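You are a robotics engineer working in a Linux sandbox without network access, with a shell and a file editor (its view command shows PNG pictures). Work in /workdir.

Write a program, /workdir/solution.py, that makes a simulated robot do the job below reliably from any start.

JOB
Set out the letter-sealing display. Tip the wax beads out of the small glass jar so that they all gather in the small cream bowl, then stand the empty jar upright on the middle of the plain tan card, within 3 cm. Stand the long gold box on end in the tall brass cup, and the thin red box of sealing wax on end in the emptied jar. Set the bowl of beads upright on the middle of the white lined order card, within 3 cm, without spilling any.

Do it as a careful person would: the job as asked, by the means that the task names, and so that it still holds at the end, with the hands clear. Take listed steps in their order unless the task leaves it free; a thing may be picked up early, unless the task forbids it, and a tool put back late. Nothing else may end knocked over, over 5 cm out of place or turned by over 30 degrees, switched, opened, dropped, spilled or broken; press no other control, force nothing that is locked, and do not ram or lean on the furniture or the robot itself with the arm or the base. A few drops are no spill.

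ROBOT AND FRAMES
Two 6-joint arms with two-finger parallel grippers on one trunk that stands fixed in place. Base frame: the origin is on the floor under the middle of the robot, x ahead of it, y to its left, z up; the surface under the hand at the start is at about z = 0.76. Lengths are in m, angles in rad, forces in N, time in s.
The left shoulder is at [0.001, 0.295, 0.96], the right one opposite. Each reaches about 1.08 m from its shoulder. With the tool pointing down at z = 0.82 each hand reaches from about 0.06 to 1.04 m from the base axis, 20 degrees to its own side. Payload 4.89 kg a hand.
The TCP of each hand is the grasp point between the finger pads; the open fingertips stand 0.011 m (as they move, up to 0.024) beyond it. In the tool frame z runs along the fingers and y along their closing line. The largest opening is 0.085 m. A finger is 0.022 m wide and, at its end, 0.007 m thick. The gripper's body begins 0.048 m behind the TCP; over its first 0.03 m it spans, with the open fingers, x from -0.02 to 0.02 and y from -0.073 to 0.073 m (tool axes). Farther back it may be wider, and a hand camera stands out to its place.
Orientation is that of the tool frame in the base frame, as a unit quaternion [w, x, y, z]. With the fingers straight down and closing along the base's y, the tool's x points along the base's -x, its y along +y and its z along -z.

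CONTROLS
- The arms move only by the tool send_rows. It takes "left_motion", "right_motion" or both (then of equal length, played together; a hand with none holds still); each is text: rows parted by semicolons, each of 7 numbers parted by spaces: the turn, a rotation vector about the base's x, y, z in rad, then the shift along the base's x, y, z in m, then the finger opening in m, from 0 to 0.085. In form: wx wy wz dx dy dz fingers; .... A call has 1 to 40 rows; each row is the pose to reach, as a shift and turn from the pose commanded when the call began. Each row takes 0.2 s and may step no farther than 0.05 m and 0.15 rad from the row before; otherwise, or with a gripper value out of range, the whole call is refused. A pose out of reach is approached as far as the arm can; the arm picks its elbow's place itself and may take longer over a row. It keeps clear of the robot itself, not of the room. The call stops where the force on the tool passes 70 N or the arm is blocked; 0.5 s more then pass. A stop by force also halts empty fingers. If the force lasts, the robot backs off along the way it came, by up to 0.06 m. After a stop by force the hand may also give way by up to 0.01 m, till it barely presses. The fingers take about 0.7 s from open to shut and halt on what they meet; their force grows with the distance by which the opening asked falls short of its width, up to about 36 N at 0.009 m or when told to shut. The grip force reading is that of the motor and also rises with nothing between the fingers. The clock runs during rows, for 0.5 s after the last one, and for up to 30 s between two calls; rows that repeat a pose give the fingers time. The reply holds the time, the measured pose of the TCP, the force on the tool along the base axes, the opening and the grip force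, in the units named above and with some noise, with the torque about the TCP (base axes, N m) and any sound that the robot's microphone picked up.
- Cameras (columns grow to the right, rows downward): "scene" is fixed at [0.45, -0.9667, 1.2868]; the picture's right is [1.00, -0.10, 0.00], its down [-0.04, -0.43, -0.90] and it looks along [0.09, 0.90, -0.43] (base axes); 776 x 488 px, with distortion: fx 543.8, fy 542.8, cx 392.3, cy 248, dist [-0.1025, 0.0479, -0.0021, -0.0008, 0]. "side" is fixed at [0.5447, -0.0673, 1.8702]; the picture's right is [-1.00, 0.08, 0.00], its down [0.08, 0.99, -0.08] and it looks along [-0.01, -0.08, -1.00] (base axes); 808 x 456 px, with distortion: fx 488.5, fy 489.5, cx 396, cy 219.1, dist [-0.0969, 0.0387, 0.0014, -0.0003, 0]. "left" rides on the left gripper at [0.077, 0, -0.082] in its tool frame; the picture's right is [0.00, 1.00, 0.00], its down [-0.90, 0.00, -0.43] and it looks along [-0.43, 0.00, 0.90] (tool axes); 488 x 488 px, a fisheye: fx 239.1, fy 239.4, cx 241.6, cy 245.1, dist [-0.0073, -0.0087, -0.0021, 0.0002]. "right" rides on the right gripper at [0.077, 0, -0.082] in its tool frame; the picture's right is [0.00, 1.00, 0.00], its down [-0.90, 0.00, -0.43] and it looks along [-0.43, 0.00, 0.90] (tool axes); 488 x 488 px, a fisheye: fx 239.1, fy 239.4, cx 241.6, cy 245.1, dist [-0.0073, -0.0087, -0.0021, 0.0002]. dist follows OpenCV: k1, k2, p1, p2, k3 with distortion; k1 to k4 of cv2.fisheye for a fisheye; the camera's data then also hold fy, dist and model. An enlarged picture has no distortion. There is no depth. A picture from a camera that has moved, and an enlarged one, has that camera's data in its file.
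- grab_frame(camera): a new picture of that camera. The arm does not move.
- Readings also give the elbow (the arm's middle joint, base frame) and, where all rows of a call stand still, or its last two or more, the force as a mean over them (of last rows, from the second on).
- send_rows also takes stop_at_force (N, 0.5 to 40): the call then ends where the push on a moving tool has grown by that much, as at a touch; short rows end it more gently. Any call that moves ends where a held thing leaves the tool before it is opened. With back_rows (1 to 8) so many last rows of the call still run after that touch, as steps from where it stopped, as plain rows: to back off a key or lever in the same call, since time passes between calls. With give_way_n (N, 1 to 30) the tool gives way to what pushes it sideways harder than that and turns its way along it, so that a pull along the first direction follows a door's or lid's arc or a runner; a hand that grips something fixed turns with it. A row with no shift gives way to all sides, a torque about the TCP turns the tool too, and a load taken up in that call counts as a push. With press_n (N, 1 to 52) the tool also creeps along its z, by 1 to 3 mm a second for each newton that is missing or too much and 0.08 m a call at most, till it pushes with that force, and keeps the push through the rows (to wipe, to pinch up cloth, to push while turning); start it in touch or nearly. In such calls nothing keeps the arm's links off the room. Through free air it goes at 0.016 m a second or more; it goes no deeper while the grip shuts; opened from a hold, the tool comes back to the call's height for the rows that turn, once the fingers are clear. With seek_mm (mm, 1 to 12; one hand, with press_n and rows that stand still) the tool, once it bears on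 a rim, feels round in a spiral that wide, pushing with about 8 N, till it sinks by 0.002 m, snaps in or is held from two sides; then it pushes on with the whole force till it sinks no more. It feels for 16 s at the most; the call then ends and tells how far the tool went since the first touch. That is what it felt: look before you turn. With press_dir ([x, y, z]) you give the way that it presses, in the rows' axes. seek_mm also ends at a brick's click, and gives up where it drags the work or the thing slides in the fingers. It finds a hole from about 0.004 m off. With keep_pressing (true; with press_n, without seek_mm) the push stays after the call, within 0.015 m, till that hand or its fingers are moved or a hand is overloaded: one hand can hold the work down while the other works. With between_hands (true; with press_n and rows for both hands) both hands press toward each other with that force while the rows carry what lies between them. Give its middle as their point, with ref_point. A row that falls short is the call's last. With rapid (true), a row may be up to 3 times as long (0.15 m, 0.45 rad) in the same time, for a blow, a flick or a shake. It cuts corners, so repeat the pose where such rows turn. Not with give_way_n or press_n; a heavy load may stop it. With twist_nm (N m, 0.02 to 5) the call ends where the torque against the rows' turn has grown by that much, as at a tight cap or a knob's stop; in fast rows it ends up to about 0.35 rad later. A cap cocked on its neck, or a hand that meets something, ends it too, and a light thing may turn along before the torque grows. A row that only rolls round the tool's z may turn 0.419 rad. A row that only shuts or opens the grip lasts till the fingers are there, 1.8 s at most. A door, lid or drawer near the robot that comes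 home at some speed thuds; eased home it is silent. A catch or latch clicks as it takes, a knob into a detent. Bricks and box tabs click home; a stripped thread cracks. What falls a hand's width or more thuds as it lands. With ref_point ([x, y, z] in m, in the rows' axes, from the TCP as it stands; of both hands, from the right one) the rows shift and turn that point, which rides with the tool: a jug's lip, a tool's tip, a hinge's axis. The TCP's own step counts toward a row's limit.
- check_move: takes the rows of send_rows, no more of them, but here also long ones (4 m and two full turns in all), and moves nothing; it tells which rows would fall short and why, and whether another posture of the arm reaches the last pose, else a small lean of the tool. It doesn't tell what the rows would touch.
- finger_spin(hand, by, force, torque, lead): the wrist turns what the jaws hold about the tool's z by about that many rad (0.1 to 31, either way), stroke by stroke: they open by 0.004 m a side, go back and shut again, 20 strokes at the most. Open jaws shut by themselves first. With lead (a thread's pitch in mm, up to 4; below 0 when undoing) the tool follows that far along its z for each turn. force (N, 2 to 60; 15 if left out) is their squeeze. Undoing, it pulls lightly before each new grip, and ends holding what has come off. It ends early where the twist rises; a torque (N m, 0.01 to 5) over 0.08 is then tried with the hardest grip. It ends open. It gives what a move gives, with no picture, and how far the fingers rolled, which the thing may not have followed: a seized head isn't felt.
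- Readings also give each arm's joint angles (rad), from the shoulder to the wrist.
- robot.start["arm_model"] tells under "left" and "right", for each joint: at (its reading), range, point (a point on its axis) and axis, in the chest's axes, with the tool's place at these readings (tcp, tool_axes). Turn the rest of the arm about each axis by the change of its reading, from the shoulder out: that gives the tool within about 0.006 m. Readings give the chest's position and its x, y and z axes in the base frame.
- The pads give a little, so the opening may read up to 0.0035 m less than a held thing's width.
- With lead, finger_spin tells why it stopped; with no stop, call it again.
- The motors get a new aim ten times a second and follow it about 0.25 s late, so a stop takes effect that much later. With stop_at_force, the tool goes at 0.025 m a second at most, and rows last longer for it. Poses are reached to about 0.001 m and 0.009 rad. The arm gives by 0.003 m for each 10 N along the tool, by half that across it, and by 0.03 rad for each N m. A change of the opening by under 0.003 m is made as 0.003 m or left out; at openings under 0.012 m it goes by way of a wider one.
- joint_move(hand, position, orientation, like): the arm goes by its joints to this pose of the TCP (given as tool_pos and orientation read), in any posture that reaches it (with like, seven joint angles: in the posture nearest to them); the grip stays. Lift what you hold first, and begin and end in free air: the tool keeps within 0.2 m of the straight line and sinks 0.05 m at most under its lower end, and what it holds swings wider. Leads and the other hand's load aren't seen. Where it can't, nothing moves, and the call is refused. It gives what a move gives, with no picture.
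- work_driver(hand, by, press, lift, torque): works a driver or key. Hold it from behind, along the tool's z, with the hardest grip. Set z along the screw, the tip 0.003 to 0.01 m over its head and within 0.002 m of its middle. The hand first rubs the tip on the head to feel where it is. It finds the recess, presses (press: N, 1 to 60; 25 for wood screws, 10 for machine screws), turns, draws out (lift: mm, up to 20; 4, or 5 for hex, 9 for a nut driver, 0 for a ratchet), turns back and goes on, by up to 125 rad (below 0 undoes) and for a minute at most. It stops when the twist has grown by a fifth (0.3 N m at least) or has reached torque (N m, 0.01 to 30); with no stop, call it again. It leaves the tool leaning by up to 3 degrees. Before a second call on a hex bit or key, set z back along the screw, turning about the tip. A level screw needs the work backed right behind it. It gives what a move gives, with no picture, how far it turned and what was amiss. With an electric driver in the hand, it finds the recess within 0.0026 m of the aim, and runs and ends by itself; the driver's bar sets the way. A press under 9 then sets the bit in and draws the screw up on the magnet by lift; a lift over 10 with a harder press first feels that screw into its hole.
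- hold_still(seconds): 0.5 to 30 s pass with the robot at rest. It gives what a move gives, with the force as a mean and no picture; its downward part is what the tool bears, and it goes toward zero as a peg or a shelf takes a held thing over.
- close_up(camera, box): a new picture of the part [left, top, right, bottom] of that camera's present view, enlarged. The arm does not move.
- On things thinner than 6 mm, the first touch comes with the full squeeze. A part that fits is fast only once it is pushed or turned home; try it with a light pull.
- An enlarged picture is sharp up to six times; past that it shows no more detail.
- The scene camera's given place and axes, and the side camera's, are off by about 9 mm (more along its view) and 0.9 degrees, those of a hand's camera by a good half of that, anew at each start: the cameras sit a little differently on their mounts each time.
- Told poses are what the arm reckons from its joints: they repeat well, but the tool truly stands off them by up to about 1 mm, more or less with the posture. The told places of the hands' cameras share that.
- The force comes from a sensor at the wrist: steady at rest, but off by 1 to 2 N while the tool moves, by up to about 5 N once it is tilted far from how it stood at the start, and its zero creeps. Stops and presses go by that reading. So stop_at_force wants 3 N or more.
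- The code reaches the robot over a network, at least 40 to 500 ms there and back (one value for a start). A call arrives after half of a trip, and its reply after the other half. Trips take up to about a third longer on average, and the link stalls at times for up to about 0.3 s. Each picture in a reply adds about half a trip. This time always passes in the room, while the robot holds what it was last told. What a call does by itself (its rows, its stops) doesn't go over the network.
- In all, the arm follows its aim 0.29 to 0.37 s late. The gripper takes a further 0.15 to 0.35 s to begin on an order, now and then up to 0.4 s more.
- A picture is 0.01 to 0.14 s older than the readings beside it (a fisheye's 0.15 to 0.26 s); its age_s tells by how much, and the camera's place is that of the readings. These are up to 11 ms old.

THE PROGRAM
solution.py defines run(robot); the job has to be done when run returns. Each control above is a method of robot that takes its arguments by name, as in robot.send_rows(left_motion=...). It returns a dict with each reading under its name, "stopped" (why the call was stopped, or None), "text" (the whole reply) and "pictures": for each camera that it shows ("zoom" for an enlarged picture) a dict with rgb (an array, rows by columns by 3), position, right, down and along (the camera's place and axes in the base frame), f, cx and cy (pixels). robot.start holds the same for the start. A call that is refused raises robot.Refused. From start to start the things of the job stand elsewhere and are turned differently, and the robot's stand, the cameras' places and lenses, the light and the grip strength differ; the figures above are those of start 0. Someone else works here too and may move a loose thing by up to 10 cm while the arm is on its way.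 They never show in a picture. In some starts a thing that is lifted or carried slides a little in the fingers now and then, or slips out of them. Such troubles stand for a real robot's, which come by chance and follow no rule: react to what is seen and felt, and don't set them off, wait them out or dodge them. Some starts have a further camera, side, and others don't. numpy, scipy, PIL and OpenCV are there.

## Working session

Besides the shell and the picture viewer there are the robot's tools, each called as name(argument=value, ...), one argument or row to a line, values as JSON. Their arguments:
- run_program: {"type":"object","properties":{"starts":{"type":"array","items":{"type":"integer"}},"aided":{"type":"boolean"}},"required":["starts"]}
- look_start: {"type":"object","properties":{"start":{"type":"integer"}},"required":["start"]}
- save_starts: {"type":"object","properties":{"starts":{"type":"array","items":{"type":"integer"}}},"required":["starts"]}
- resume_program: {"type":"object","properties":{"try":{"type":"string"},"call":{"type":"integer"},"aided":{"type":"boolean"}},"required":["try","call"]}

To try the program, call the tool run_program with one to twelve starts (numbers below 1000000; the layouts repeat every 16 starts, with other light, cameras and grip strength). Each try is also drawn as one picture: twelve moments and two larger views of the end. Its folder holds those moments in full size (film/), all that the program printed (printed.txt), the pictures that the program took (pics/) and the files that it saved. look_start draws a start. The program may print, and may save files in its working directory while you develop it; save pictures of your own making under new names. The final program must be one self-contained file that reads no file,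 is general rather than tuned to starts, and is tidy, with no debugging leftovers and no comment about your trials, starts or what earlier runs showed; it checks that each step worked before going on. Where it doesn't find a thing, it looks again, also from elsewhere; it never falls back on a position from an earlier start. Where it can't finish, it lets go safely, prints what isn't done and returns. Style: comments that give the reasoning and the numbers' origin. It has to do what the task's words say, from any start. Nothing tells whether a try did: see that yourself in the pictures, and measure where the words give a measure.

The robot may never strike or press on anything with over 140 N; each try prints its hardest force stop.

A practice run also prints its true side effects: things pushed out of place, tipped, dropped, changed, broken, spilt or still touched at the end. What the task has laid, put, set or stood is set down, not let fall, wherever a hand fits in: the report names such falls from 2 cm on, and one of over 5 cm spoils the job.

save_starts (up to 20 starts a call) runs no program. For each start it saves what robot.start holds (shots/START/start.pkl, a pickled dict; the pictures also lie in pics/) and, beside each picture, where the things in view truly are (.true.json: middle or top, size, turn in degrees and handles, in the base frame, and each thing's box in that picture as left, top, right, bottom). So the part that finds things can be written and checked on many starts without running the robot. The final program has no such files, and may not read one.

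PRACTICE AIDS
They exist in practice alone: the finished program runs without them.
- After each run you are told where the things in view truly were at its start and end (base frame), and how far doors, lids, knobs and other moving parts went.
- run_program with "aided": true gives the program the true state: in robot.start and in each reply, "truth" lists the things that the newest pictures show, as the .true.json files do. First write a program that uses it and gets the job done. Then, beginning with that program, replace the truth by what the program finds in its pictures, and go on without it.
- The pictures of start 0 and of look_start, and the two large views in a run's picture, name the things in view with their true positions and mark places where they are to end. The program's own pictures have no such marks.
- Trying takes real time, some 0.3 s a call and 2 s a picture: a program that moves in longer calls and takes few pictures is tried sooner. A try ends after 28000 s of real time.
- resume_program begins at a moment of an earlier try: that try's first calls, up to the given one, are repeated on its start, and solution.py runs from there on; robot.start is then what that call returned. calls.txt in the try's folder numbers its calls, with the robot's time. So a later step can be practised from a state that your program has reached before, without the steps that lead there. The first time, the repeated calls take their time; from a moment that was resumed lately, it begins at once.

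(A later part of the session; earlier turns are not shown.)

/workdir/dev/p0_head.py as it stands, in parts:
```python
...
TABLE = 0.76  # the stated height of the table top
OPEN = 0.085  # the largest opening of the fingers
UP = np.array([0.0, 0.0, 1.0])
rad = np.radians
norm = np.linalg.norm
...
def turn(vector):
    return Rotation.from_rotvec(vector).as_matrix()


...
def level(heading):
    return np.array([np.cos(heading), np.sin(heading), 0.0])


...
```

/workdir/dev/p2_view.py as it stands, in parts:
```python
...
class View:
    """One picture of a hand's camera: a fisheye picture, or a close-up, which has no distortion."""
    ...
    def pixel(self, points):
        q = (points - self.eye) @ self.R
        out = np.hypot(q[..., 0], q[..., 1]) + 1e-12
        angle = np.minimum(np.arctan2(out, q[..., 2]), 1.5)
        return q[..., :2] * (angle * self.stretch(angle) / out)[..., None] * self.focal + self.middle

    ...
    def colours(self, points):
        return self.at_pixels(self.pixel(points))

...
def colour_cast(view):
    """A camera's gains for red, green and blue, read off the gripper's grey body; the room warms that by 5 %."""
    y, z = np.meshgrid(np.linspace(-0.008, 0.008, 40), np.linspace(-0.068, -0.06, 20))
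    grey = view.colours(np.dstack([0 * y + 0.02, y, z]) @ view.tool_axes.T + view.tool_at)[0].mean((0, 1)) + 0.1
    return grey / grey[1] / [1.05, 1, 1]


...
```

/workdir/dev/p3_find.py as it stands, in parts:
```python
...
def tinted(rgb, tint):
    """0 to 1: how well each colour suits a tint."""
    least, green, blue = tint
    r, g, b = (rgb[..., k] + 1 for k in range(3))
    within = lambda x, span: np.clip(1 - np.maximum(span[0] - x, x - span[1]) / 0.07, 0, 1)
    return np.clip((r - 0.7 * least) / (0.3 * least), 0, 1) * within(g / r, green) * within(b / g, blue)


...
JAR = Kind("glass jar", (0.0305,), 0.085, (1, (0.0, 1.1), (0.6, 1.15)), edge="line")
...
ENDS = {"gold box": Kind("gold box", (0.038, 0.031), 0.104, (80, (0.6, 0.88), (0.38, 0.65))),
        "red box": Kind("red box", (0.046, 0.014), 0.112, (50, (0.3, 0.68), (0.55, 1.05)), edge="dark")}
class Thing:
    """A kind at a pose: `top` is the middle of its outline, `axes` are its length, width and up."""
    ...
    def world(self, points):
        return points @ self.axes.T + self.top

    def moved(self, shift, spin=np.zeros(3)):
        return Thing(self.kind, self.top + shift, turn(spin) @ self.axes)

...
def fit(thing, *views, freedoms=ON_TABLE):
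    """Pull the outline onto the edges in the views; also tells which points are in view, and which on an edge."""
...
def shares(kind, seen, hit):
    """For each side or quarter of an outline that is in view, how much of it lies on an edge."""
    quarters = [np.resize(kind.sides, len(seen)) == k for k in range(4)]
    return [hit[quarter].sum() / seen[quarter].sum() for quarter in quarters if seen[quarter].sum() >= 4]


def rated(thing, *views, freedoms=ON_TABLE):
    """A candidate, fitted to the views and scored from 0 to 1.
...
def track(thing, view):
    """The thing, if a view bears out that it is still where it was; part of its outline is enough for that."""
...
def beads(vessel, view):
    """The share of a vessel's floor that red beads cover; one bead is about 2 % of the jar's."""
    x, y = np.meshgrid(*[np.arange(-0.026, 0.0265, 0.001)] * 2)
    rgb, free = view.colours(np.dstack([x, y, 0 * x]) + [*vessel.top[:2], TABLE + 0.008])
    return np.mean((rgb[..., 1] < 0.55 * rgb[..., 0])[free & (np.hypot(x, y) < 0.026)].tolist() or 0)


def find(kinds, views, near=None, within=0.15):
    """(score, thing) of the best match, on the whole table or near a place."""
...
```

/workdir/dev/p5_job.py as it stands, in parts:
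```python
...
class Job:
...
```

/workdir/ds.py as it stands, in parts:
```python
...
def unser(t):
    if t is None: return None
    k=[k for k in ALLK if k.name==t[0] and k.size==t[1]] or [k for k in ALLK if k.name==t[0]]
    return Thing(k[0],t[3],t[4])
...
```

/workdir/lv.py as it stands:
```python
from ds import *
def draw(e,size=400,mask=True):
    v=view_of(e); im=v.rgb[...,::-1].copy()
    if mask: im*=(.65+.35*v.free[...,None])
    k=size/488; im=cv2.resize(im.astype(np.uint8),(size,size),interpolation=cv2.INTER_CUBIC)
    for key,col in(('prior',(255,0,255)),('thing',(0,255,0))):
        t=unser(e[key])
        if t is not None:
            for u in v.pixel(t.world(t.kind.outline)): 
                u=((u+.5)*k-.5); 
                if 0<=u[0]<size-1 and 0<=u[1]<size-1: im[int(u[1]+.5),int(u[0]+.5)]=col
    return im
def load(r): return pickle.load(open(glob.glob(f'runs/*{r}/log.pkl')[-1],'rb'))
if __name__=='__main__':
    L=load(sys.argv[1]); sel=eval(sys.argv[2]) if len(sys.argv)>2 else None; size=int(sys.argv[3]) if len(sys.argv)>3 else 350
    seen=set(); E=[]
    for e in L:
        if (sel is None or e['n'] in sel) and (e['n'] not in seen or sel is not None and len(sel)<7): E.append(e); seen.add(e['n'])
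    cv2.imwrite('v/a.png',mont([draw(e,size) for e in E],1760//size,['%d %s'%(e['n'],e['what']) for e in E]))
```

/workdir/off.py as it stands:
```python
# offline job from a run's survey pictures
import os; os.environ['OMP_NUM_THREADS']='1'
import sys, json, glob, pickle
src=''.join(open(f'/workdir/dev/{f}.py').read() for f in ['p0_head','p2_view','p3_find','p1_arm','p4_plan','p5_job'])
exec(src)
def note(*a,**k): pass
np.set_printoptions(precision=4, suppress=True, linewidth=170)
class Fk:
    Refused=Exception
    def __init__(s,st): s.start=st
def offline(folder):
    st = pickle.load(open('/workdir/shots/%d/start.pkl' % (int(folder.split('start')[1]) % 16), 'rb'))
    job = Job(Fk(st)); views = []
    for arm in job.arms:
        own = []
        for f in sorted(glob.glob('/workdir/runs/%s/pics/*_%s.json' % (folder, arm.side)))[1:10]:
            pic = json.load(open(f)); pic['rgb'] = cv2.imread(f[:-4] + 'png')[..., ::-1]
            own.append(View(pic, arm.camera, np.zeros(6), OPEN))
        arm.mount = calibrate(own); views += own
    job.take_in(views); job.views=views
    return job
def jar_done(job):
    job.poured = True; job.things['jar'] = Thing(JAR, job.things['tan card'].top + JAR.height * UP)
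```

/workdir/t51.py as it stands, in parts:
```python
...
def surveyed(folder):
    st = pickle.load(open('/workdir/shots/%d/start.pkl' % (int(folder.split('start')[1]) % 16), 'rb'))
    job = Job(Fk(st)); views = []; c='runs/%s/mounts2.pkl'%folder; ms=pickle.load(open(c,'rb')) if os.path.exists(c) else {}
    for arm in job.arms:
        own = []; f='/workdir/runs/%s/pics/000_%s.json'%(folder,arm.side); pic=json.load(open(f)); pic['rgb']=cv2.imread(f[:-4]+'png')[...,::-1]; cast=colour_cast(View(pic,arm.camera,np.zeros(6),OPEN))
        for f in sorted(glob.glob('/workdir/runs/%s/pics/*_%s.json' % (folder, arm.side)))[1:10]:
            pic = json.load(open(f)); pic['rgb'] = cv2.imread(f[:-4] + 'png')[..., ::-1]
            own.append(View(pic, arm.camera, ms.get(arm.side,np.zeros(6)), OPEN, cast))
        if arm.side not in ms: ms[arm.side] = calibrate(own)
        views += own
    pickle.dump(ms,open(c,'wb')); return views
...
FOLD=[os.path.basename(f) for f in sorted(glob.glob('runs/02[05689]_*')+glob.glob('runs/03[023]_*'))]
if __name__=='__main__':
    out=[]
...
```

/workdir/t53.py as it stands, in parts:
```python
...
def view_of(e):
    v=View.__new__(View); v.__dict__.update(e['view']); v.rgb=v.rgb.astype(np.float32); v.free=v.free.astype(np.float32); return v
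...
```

View /workdir/v/a.png

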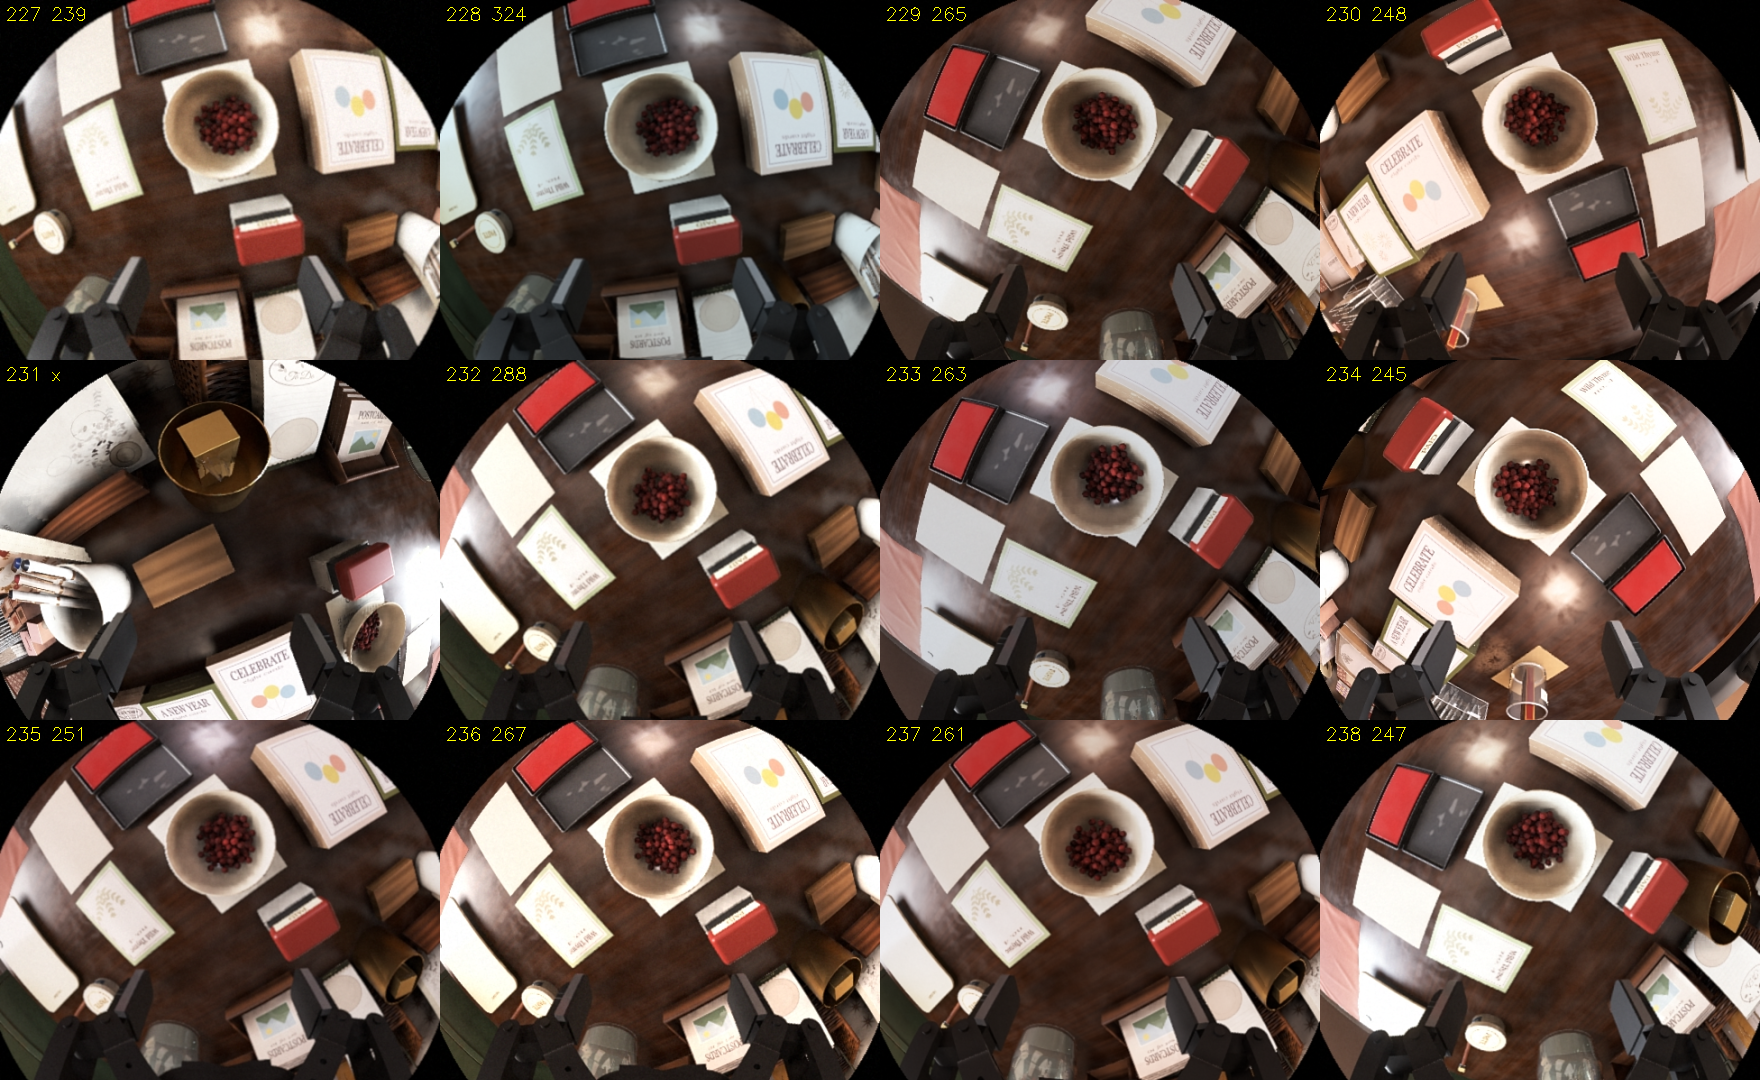

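View /workdir/runs/035_start231/film.png

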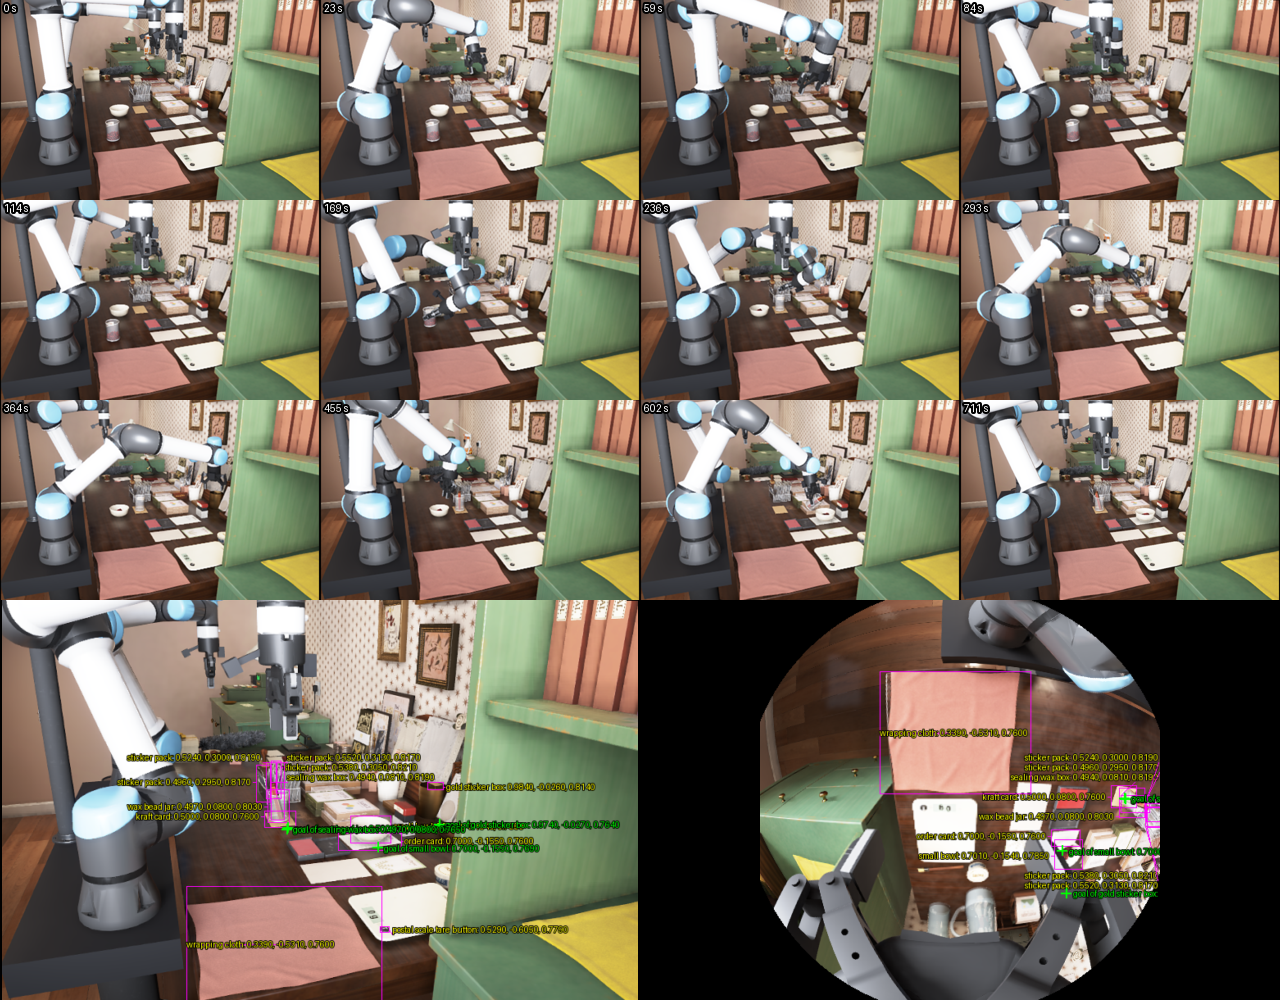

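```bash
cd /workdir; python - <<'E'
import glob,cv2,numpy as np,os,json
fs=sorted(f for f in glob.glob('runs/035_start231/pics/*.png') if f.endswith(('_left.png','_right.png')))[-40:]
ims=[]
for f in fs:
    im=cv2.resize(cv2.imread(f),(220,220),interpolation=cv2.INTER_AREA); cv2.putText(im,os.path.basename(f)[:5],(2,14),0,0.5,(0,255,255),1); ims.append(im)
cv2.imwrite('v/a.png',np.vstack([np.hstack(ims[i:i+8]) for i in range(0,40,8)]))
E
```

```text
(no output)
```

View /workdir/v/a.png

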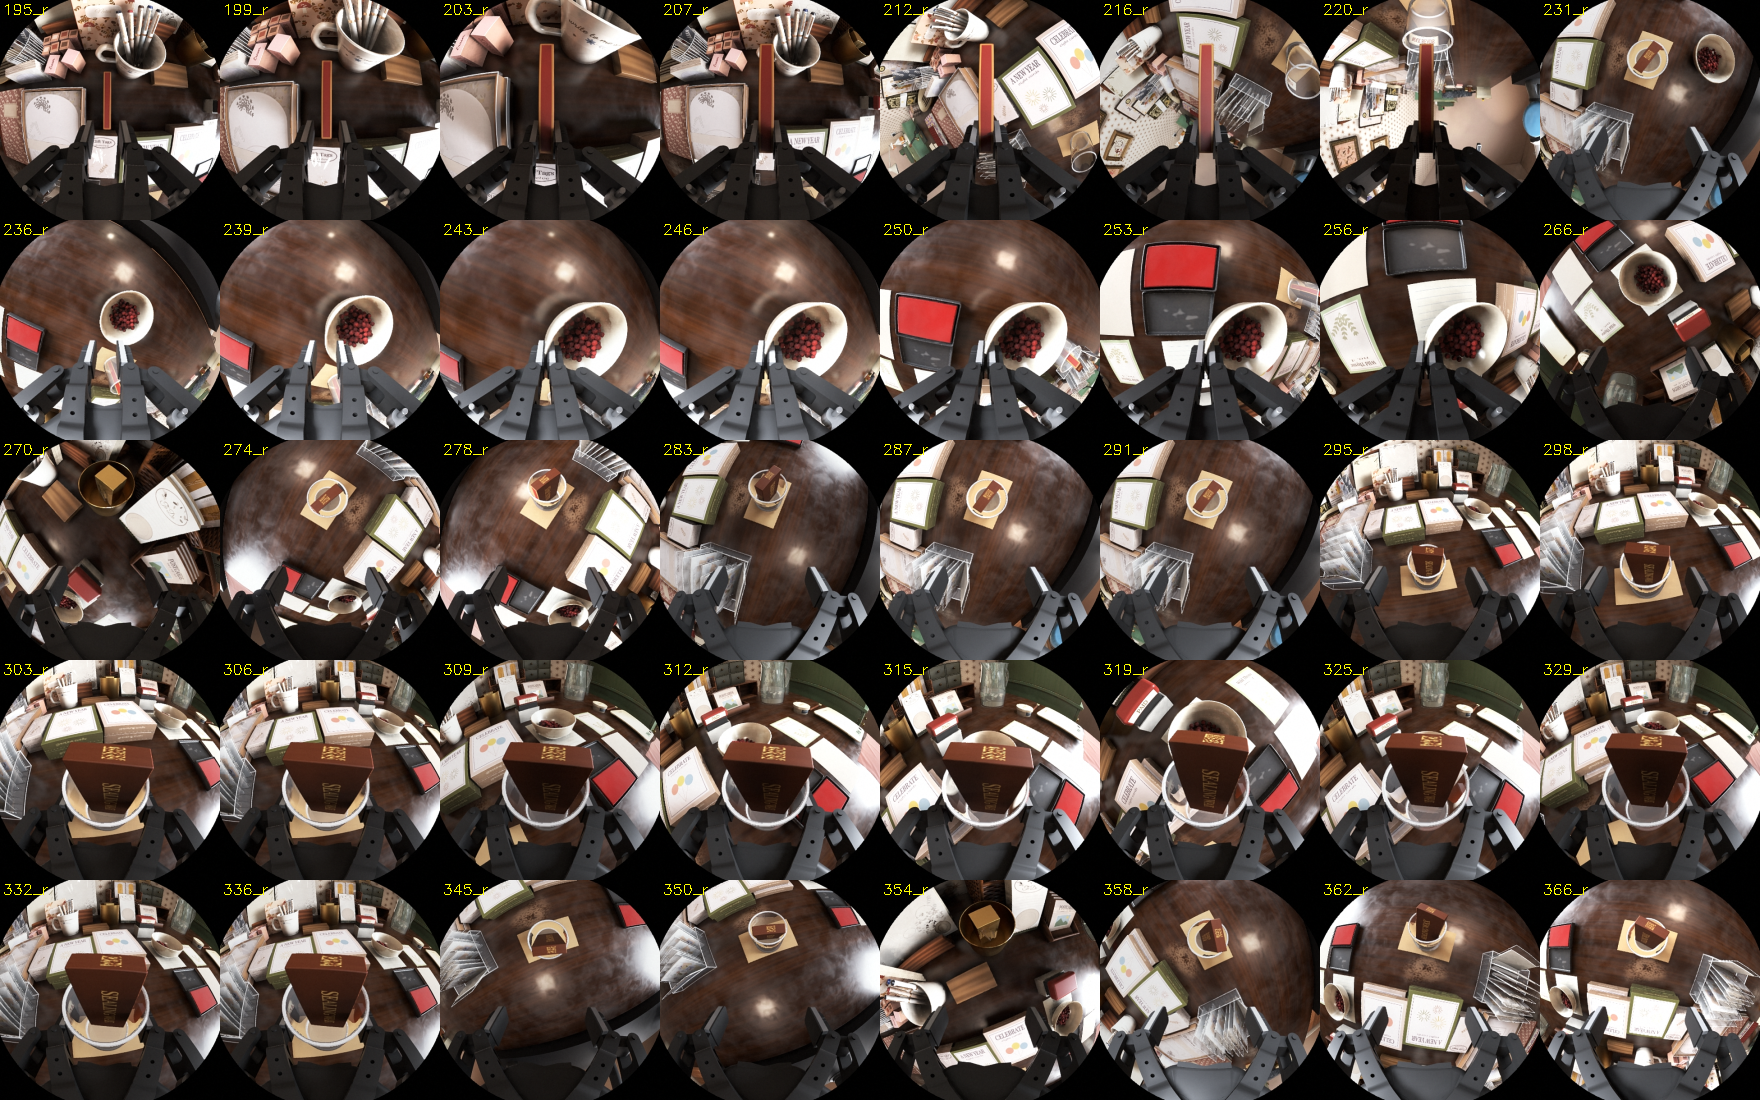

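```bash
cd /workdir; cat > t67.py <<'E'
from t51 import *
folder='035_start231'; views=surveyed(folder); ms=pickle.load(open('runs/%s/mounts2.pkl'%folder,'rb'))
st = pickle.load(open('/workdir/shots/%d/start.pkl' % (231 % 16), 'rb')); arm=Job(Fk(st)).arms[0]
def pic(n):
    f='runs/%s/pics/%03d_right.json'%(folder,n); p=json.load(open(f)); p['rgb']=cv2.imread(f[:-4]+'png')[...,::-1]; return p
cast=colour_cast(View(pic(0),arm.camera,np.zeros(6),OPEN)); print(cast)
V={n:View(pic(n),arm.camera,ms['right'],OPEN,cast) for n in (231,274,278,283,287,291,345,350,358,362,366)}
if __name__=='__main__':
  ims=[]
  for n,v in V.items():
    s0,jar=find([JAR],[v],np.array([.5,.08,.845]),.03)
    s,t=find([ENDS['red box']],[v],jar.top,.03)
    th,seen,hit=fit(t,v); c=v.colours(t.world(t.kind.inside))[0]
    print(n,'jar %.2f'%s0,'end %.2f'%s,[round(float(rated(t.moved(d*t.axes[:,0]),v)[0]),2) for d in (-.004,.004)],np.round(1000*(t.top-jar.top)),np.round(shares(t.kind,seen,hit),2),'%.2f'%tinted(c,t.kind.tint).mean(),np.median(c,axis=(0,1)).round(),'beads %.2f'%beads(jar,v))
    u=v.pixel(jar.top).astype(int); k=3
    im=cv2.resize(v.rgb.clip(0,255)[max(u[1]-70,0):max(u[1]-70,0)+140,u[0]-70:u[0]+70,::-1].astype(np.uint8),None,fx=k,fy=k,interpolation=cv2.INTER_CUBIC)
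    for p,h in zip(v.pixel(t.world(t.kind.outline)),hit): cv2.circle(im,tuple(((p-[u[0]-70,max(u[1]-70,0)]+.5)*k).astype(int)),1,(0,255,0) if h else (255,0,255),-1)
    cv2.putText(im,str(n),(2,14),0,0.5,(0,255,255),1); ims.append(im)
  ims.append(0*im); cv2.imwrite('v/a.png',np.vstack([np.hstack(ims[i:i+4]) for i in (0,4,8)]))
E
python t67.py
```

```text
[0.9378 1.     1.0468]
231 jar 1.00 end 1.00 [0.97, 0.43] [ 0. -1. 27.] [1. 1. 1. 1.] 0.99 [130.  69.  50.] beads 0.33
274 jar 1.00 end 0.45 [0.45, 0.44] [ 1. -1. 27.] [0. 1. 1. 1.] 0.98 [145.  76.  54.] beads 0.35
278 jar 0.88 end 0.47 [0.49, 0.42] [ 11. -10.  27.] [0.7  0.69 0.3  0.31] 1.00 [79. 44. 31.] beads 0.11
283 jar 0.85 end 0.44 [0.41, 0.41] [-10.  13.  27.] [0.7  0.25 0.6  0.75] 0.98 [74. 39. 28.] beads 0.20
287 jar 0.98 end 1.00 [1.0, 1.0] [ 0. -1. 27.] [1. 1. 1. 1.] 0.98 [150.  80.  58.] beads 0.33
291 jar 0.98 end 1.00 [1.0, 1.0] [ 0. -1. 27.] [1. 1. 1. 1.] 0.97 [139.  74.  54.] beads 0.33
345 jar 0.81 end 0.63 [0.68, 0.71] [-1.  1. 27.] [1.   0.62 0.8  0.62] 0.95 [67. 39. 29.] beads 0.23
350 jar 1.00 end 0.48 [0.59, 0.47] [-21.  10.  27.] [0.4  0.31 1.   0.5 ] 0.95 [101.  59.  40.] beads 0.19
358 jar 0.83 end 0.39 [0.4, 0.45] [-2.  0. 27.] [0.2  1.   1.   0.19] 0.97 [70. 40. 29.] beads 0.23
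362 jar 0.68 end 0.53 [0.49, 0.54] [11. -9. 27.] [0.7  0.62 0.8  0.38] 0.86 [61. 31. 20.] beads 0.44
366 jar 0.83 end 0.36 [0.43, 0.47] [ 0.  0. 27.] [0.   0.56 1.   0.25] 0.99 [79. 46. 33.] beads 0.20
```

View /workdir/v/a.png

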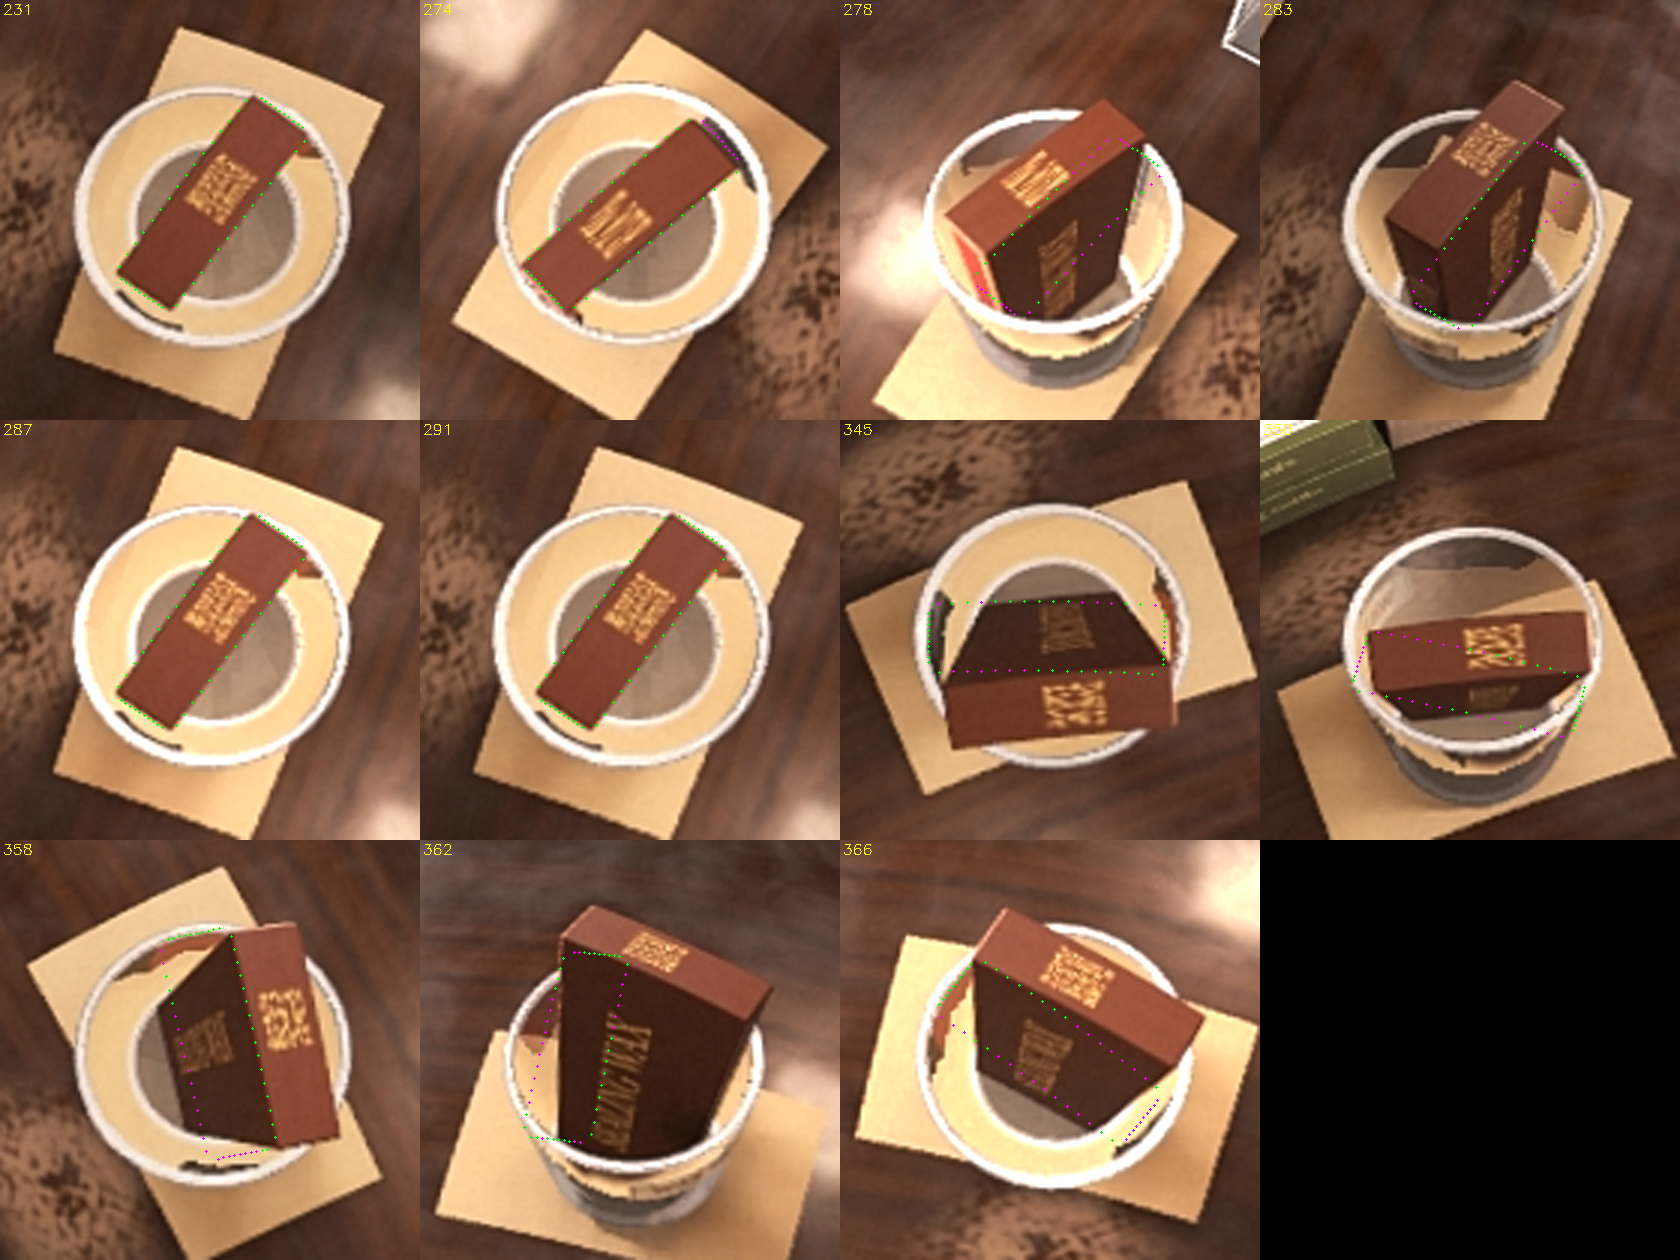

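```bash
cd /workdir; cat > t68.py <<'E'
from t67 import *
import time
def box_end(name, vessel, view, step=15, aside=0.006):
    kind, found = ENDS[name], []
    for yaw, lean in product(rad(np.arange(0, 180, step)), rad(np.arange(-12, 13, 4))):
        axes = turn(yaw * UP) @ turn(lean * level(0))
        found.append(rated(Thing(kind, [*vessel.top[:2], TABLE] + kind.height * axes[:, 2], axes), view))
    return max(found, key=lambda match: match[0])
if __name__=='__main__':
  import lv
  L=lv.load('033_start211')
  for n in (222,226,230): V[1000+n]=lv.view_of([e for e in L if e['n']==n and e['what']=='end'][0])
  ims=[]
  for n,v in V.items():
    s0,jar=find([JAR],[v],np.array([.5,.08,.845] if n<1000 else [.55,-.02,.845]),.03)
    t0=time.time(); s,t=box_end('red box',jar,v); t1=time.time()
    th,seen,hit=fit(t,v)
    print(n,'end %.2f %.1fs'%(s,t1-t0),np.round(1000*(t.top-jar.top)),np.round(shares(t.kind,seen,hit),2))
    u=v.pixel(jar.top).astype(int); k=3
    im=cv2.resize(v.rgb.clip(0,255)[max(u[1]-60,0):max(u[1]-60,0)+116,u[0]-58:u[0]+58,::-1].astype(np.uint8),None,fx=k,fy=k,interpolation=cv2.INTER_CUBIC)
    for p,h in zip(v.pixel(t.world(t.kind.outline)),hit): cv2.circle(im,tuple(((p-[u[0]-58,max(u[1]-60,0)]+.5)*k).astype(int)),1,(0,255,0) if h else (255,0,255),-1)
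    cv2.putText(im,str(n),(2,14),0,0.5,(0,255,255),1); ims.append(im)
  ims.append(0*im); cv2.imwrite('v/a.png',np.vstack([np.hstack(ims[i:i+5]) for i in (0,5,10)]))
E
python t68.py
```

```text
[0.9378 1.     1.0468]
231 end 1.00 0.3s [ 0. -1. 27.] [1. 1. 1. 1.]
274 end 0.51 0.3s [ 1. -1. 27.] [0. 1. 1. 1.]
278 end 0.97 0.3s [ 0. -1. 27.] [1.   0.94 1.   0.88]
283 end 0.86 0.3s [-0. -2. 27.] [0.7  1.   1.   0.88]
287 end 1.00 0.3s [ 0. -1. 27.] [1. 1. 1. 1.]
291 end 1.00 0.3s [ 0. -1. 27.] [1. 1. 1. 1.]
345 end 0.83 0.3s [-14.   5.  26.] [1.   0.88 1.   0.88]
350 end 0.93 0.3s [-14.   5.  26.] [1.   0.88 1.   1.  ]
358 end 0.94 0.3s [-15.   5.  26.] [1.   1.   1.   0.94]
362 end 0.55 0.3s [-2.  4. 27.] [1.   1.   0.8  0.31]
366 end 0.89 0.3s [-15.   5.  26.] [1.   1.   1.   0.94]
1222 end 0.49 0.3s [-6. -1. 27.] [0.5  0.5  0.7  0.44]
1226 end 0.66 0.3s [ 1. -0. 27.] [0.4  1.   1.   0.94]
1230 end 0.87 0.3s [ 0. -2. 27.] [0.8  0.88 1.   1.  ]
```

View /workdir/v/a.png

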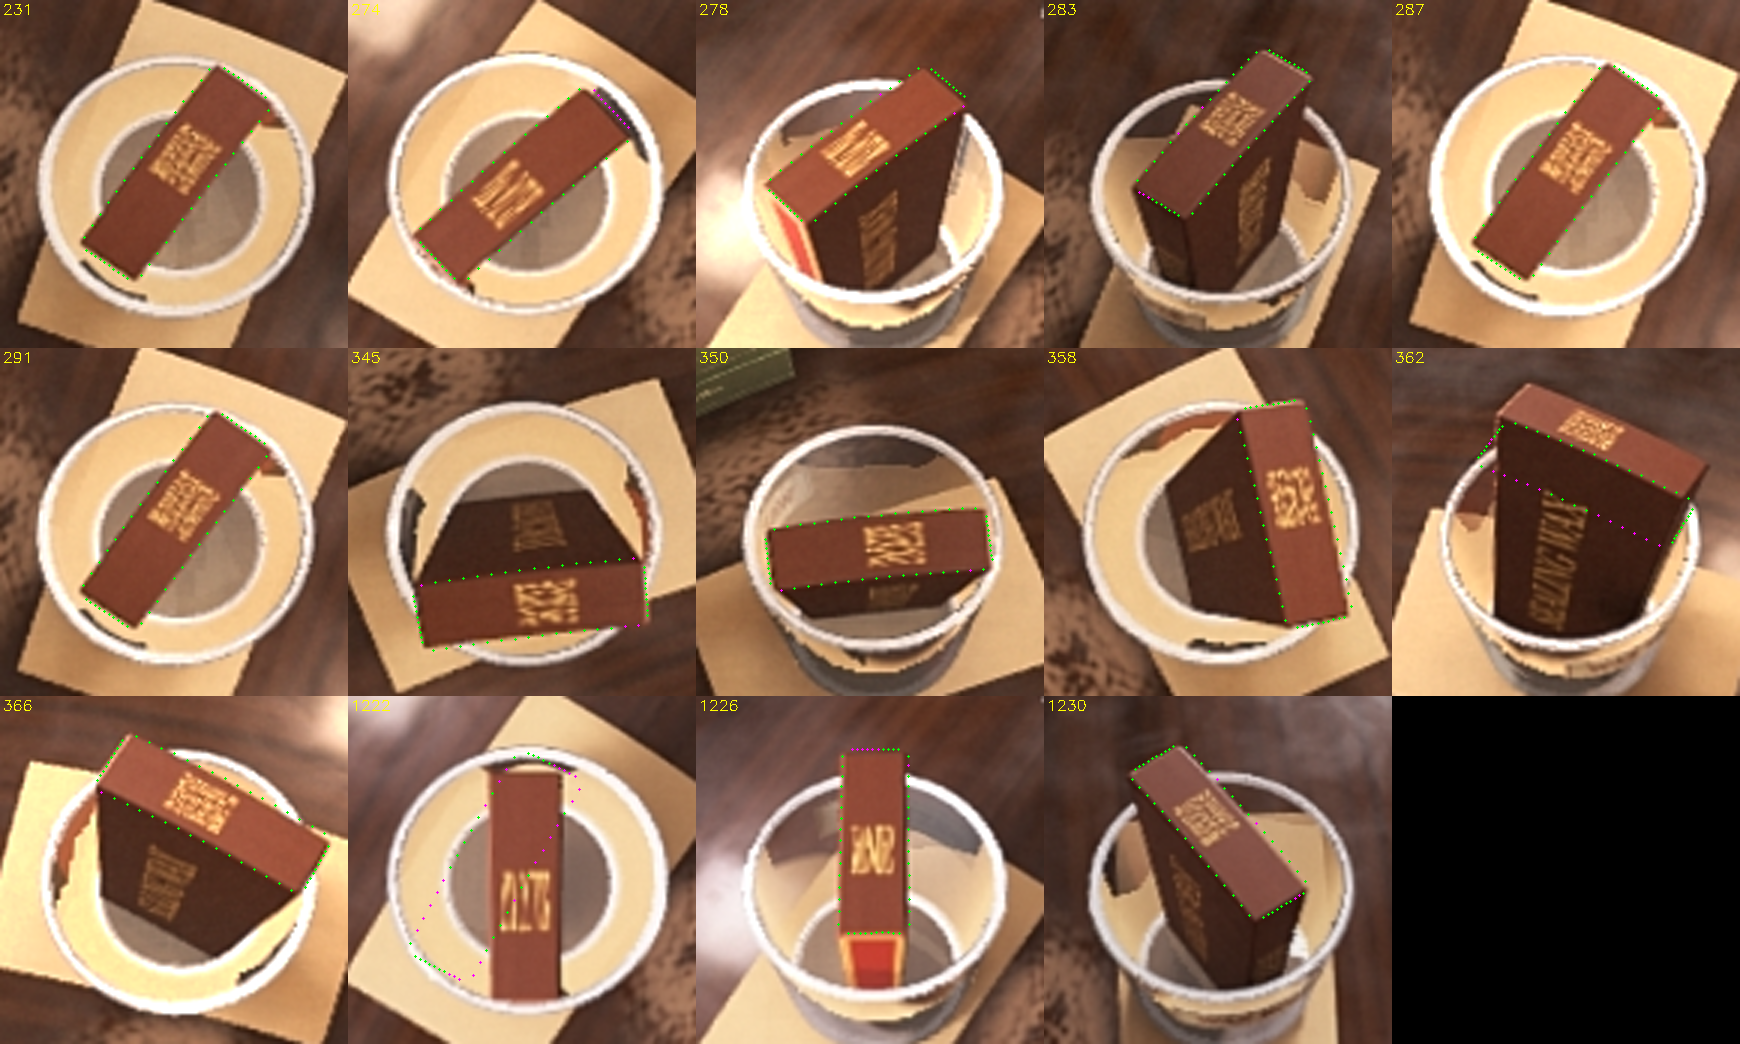

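```bash
cd /workdir; cat > t69.py <<'E'
from lv import *
def ends(name, vessel, view):
    kind, found = ENDS[name], []
    for yaw, lean, along in product(rad(np.arange(0, 180, 15)), rad(np.arange(-12, 13, 4)), (0,-0.005,0.005,-0.012,0.012)):
        axes = turn(yaw * UP) @ turn(lean * level(0))
        found.append((along,rated(Thing(kind, [*vessel.top[:2], TABLE] + axes @ [along, 0, kind.height], axes), view)[0]))
    return [max(s for a,s in found if abs(a)<=m) for m in (0,.005,.012)]
def poured(f):
    for l in open(f[:-3]+'txt'):
        if 'beads jar' in l: return int(l[1:].split()[0])
    return 9999
R=[]
for f in sorted(glob.glob('runs/02[5689]*/log.pkl')+glob.glob('runs/03[0234]*/log.pkl'))[int(sys.argv[1])::2]:
    L=pickle.load(open(f,'rb')); first={n:min([e['n'] for e in L if e['what']=='end' and e['name']==n],default=9999) for n in ENDS}
    E={(e['n'],e['name']) for e in L if e['what']=='end'}; n0=poured(f)
    for e in L:
        if e['what']=='spot' and e['name'] in ('jar','cup') and e['score']>.7:
            t=unser(e['thing']); v=view_of(e); box='red box' if e['name']=='jar' else 'gold box'
            full=(e['n'],box) in E
            if not full and (e['n']<n0 or e['n']>=first[box] or norm(v.eye[:2]-t.top[:2])>.13 or v.colours(t.world(t.kind.outline)[None])[1].mean()<.9 or v.eye[2]<TABLE+.2): continue
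            if any(x['what']=='held' and x['n']==e['n'] for x in L): continue
            R.append((box,full,find([ENDS[box]],[v],t.top,.03)[0],*ends(box,t,v),f[5:17],e['n']))
    # the empty cup in seek views
    cup=[e for e in L if e['what']=='spot' and e['name']=='cup' and e['score']>.9]
    for e in L:
        if cup and e['what']=='seek' and e['n']<first['gold box']:
            v=view_of(e); t=track(unser(cup[0]['thing']),v)
            if t is not None and norm(v.eye[:2]-t.top[:2])<.15: R.append(('gold box',False,find([ENDS['gold box']],[v],t.top,.03)[0],*ends('gold box',t,v),f[5:17],e['n']))
pickle.dump(R,open('t69_%s.pkl'%sys.argv[1],'wb'))
E
(timeout 560 python t69.py 0 & timeout 560 python t69.py 1; wait); cat > t70.py <<'E'
import pickle,numpy as np
R=pickle.load(open('/workdir/t69_0.pkl','rb'))+pickle.load(open('/workdir/t69_1.pkl','rb'))
for box in ('red box','gold box'):
    for full in (True,False):
        x=sorted([r for r in R if r[:2]==(box,full)],key=lambda r:r[4]*(1 if full else -1)); print(box,full,len(x),np.round(np.median([r[2:6] for r in x],0),2) if x else '')
        for r in x[:14 if box=='gold box' and full else 7]: print('   %.2f %.2f %.2f %.2f'%r[2:6],*r[6:])
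E
python t70.py
```

```text
red box True 158 [1. 1. 1. 1.]
   0.83 0.53 0.53 0.64 025_start130 198
   0.95 0.71 0.71 0.71 033_start210 243
   0.67 0.67 0.73 0.74 033_start210 201
   0.38 0.66 0.73 0.73 033_start211 226
   0.61 0.67 0.83 0.83 026_start140 240
   0.78 0.78 0.83 0.83 034_start220 202
   0.88 0.82 0.86 0.86 034_start223 230
red box False 98 [0.   0.08 0.09 0.11]
   0.28 0.30 0.39 0.39 029_start175 112
   0.00 0.27 0.34 0.34 029_start175 104
   0.21 0.22 0.27 0.33 029_start175 109
   0.00 0.08 0.15 0.18 029_start174 101
   0.00 0.12 0.12 0.12 032_start197 107
   0.00 0.09 0.12 0.18 032_start200 104
   0.00 0.11 0.12 0.15 033_start205 104
gold box True 176 [1. 1. 1. 1.]
   0.09 0.12 0.13 0.15 030_start188 240
   0.08 0.13 0.15 0.17 030_start188 282
   0.10 0.19 0.19 0.19 030_start188 261
   0.19 0.21 0.21 0.21 030_start184 204
   0.22 0.16 0.26 0.26 030_start184 200
   0.37 0.24 0.31 0.31 030_start188 278
   0.37 0.33 0.34 0.37 030_start188 257
   0.32 0.38 0.38 0.38 030_start188 236
   1.00 0.34 0.40 1.00 030_start190 161
   1.00 0.57 0.57 0.57 032_start201 159
   1.00 0.65 0.65 0.65 025_start136 158
   1.00 0.69 0.69 0.69 032_start197 163
   1.00 0.73 0.73 0.73 025_start131 141
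   1.00 0.73 0.73 0.73 032_start197 241
gold box False 55 [0.24 0.26 0.27 0.34]
   1.00 1.00 1.00 1.00 029_start174 132
   1.00 1.00 1.00 1.00 029_start174 135
   1.00 1.00 1.00 1.00 029_start174 138
   1.00 1.00 1.00 1.00 029_start174 148
   1.00 1.00 1.00 1.00 029_start174 180
   1.00 1.00 1.00 1.00 029_start174 183
   0.92 1.00 1.00 1.00 029_start174 189
```

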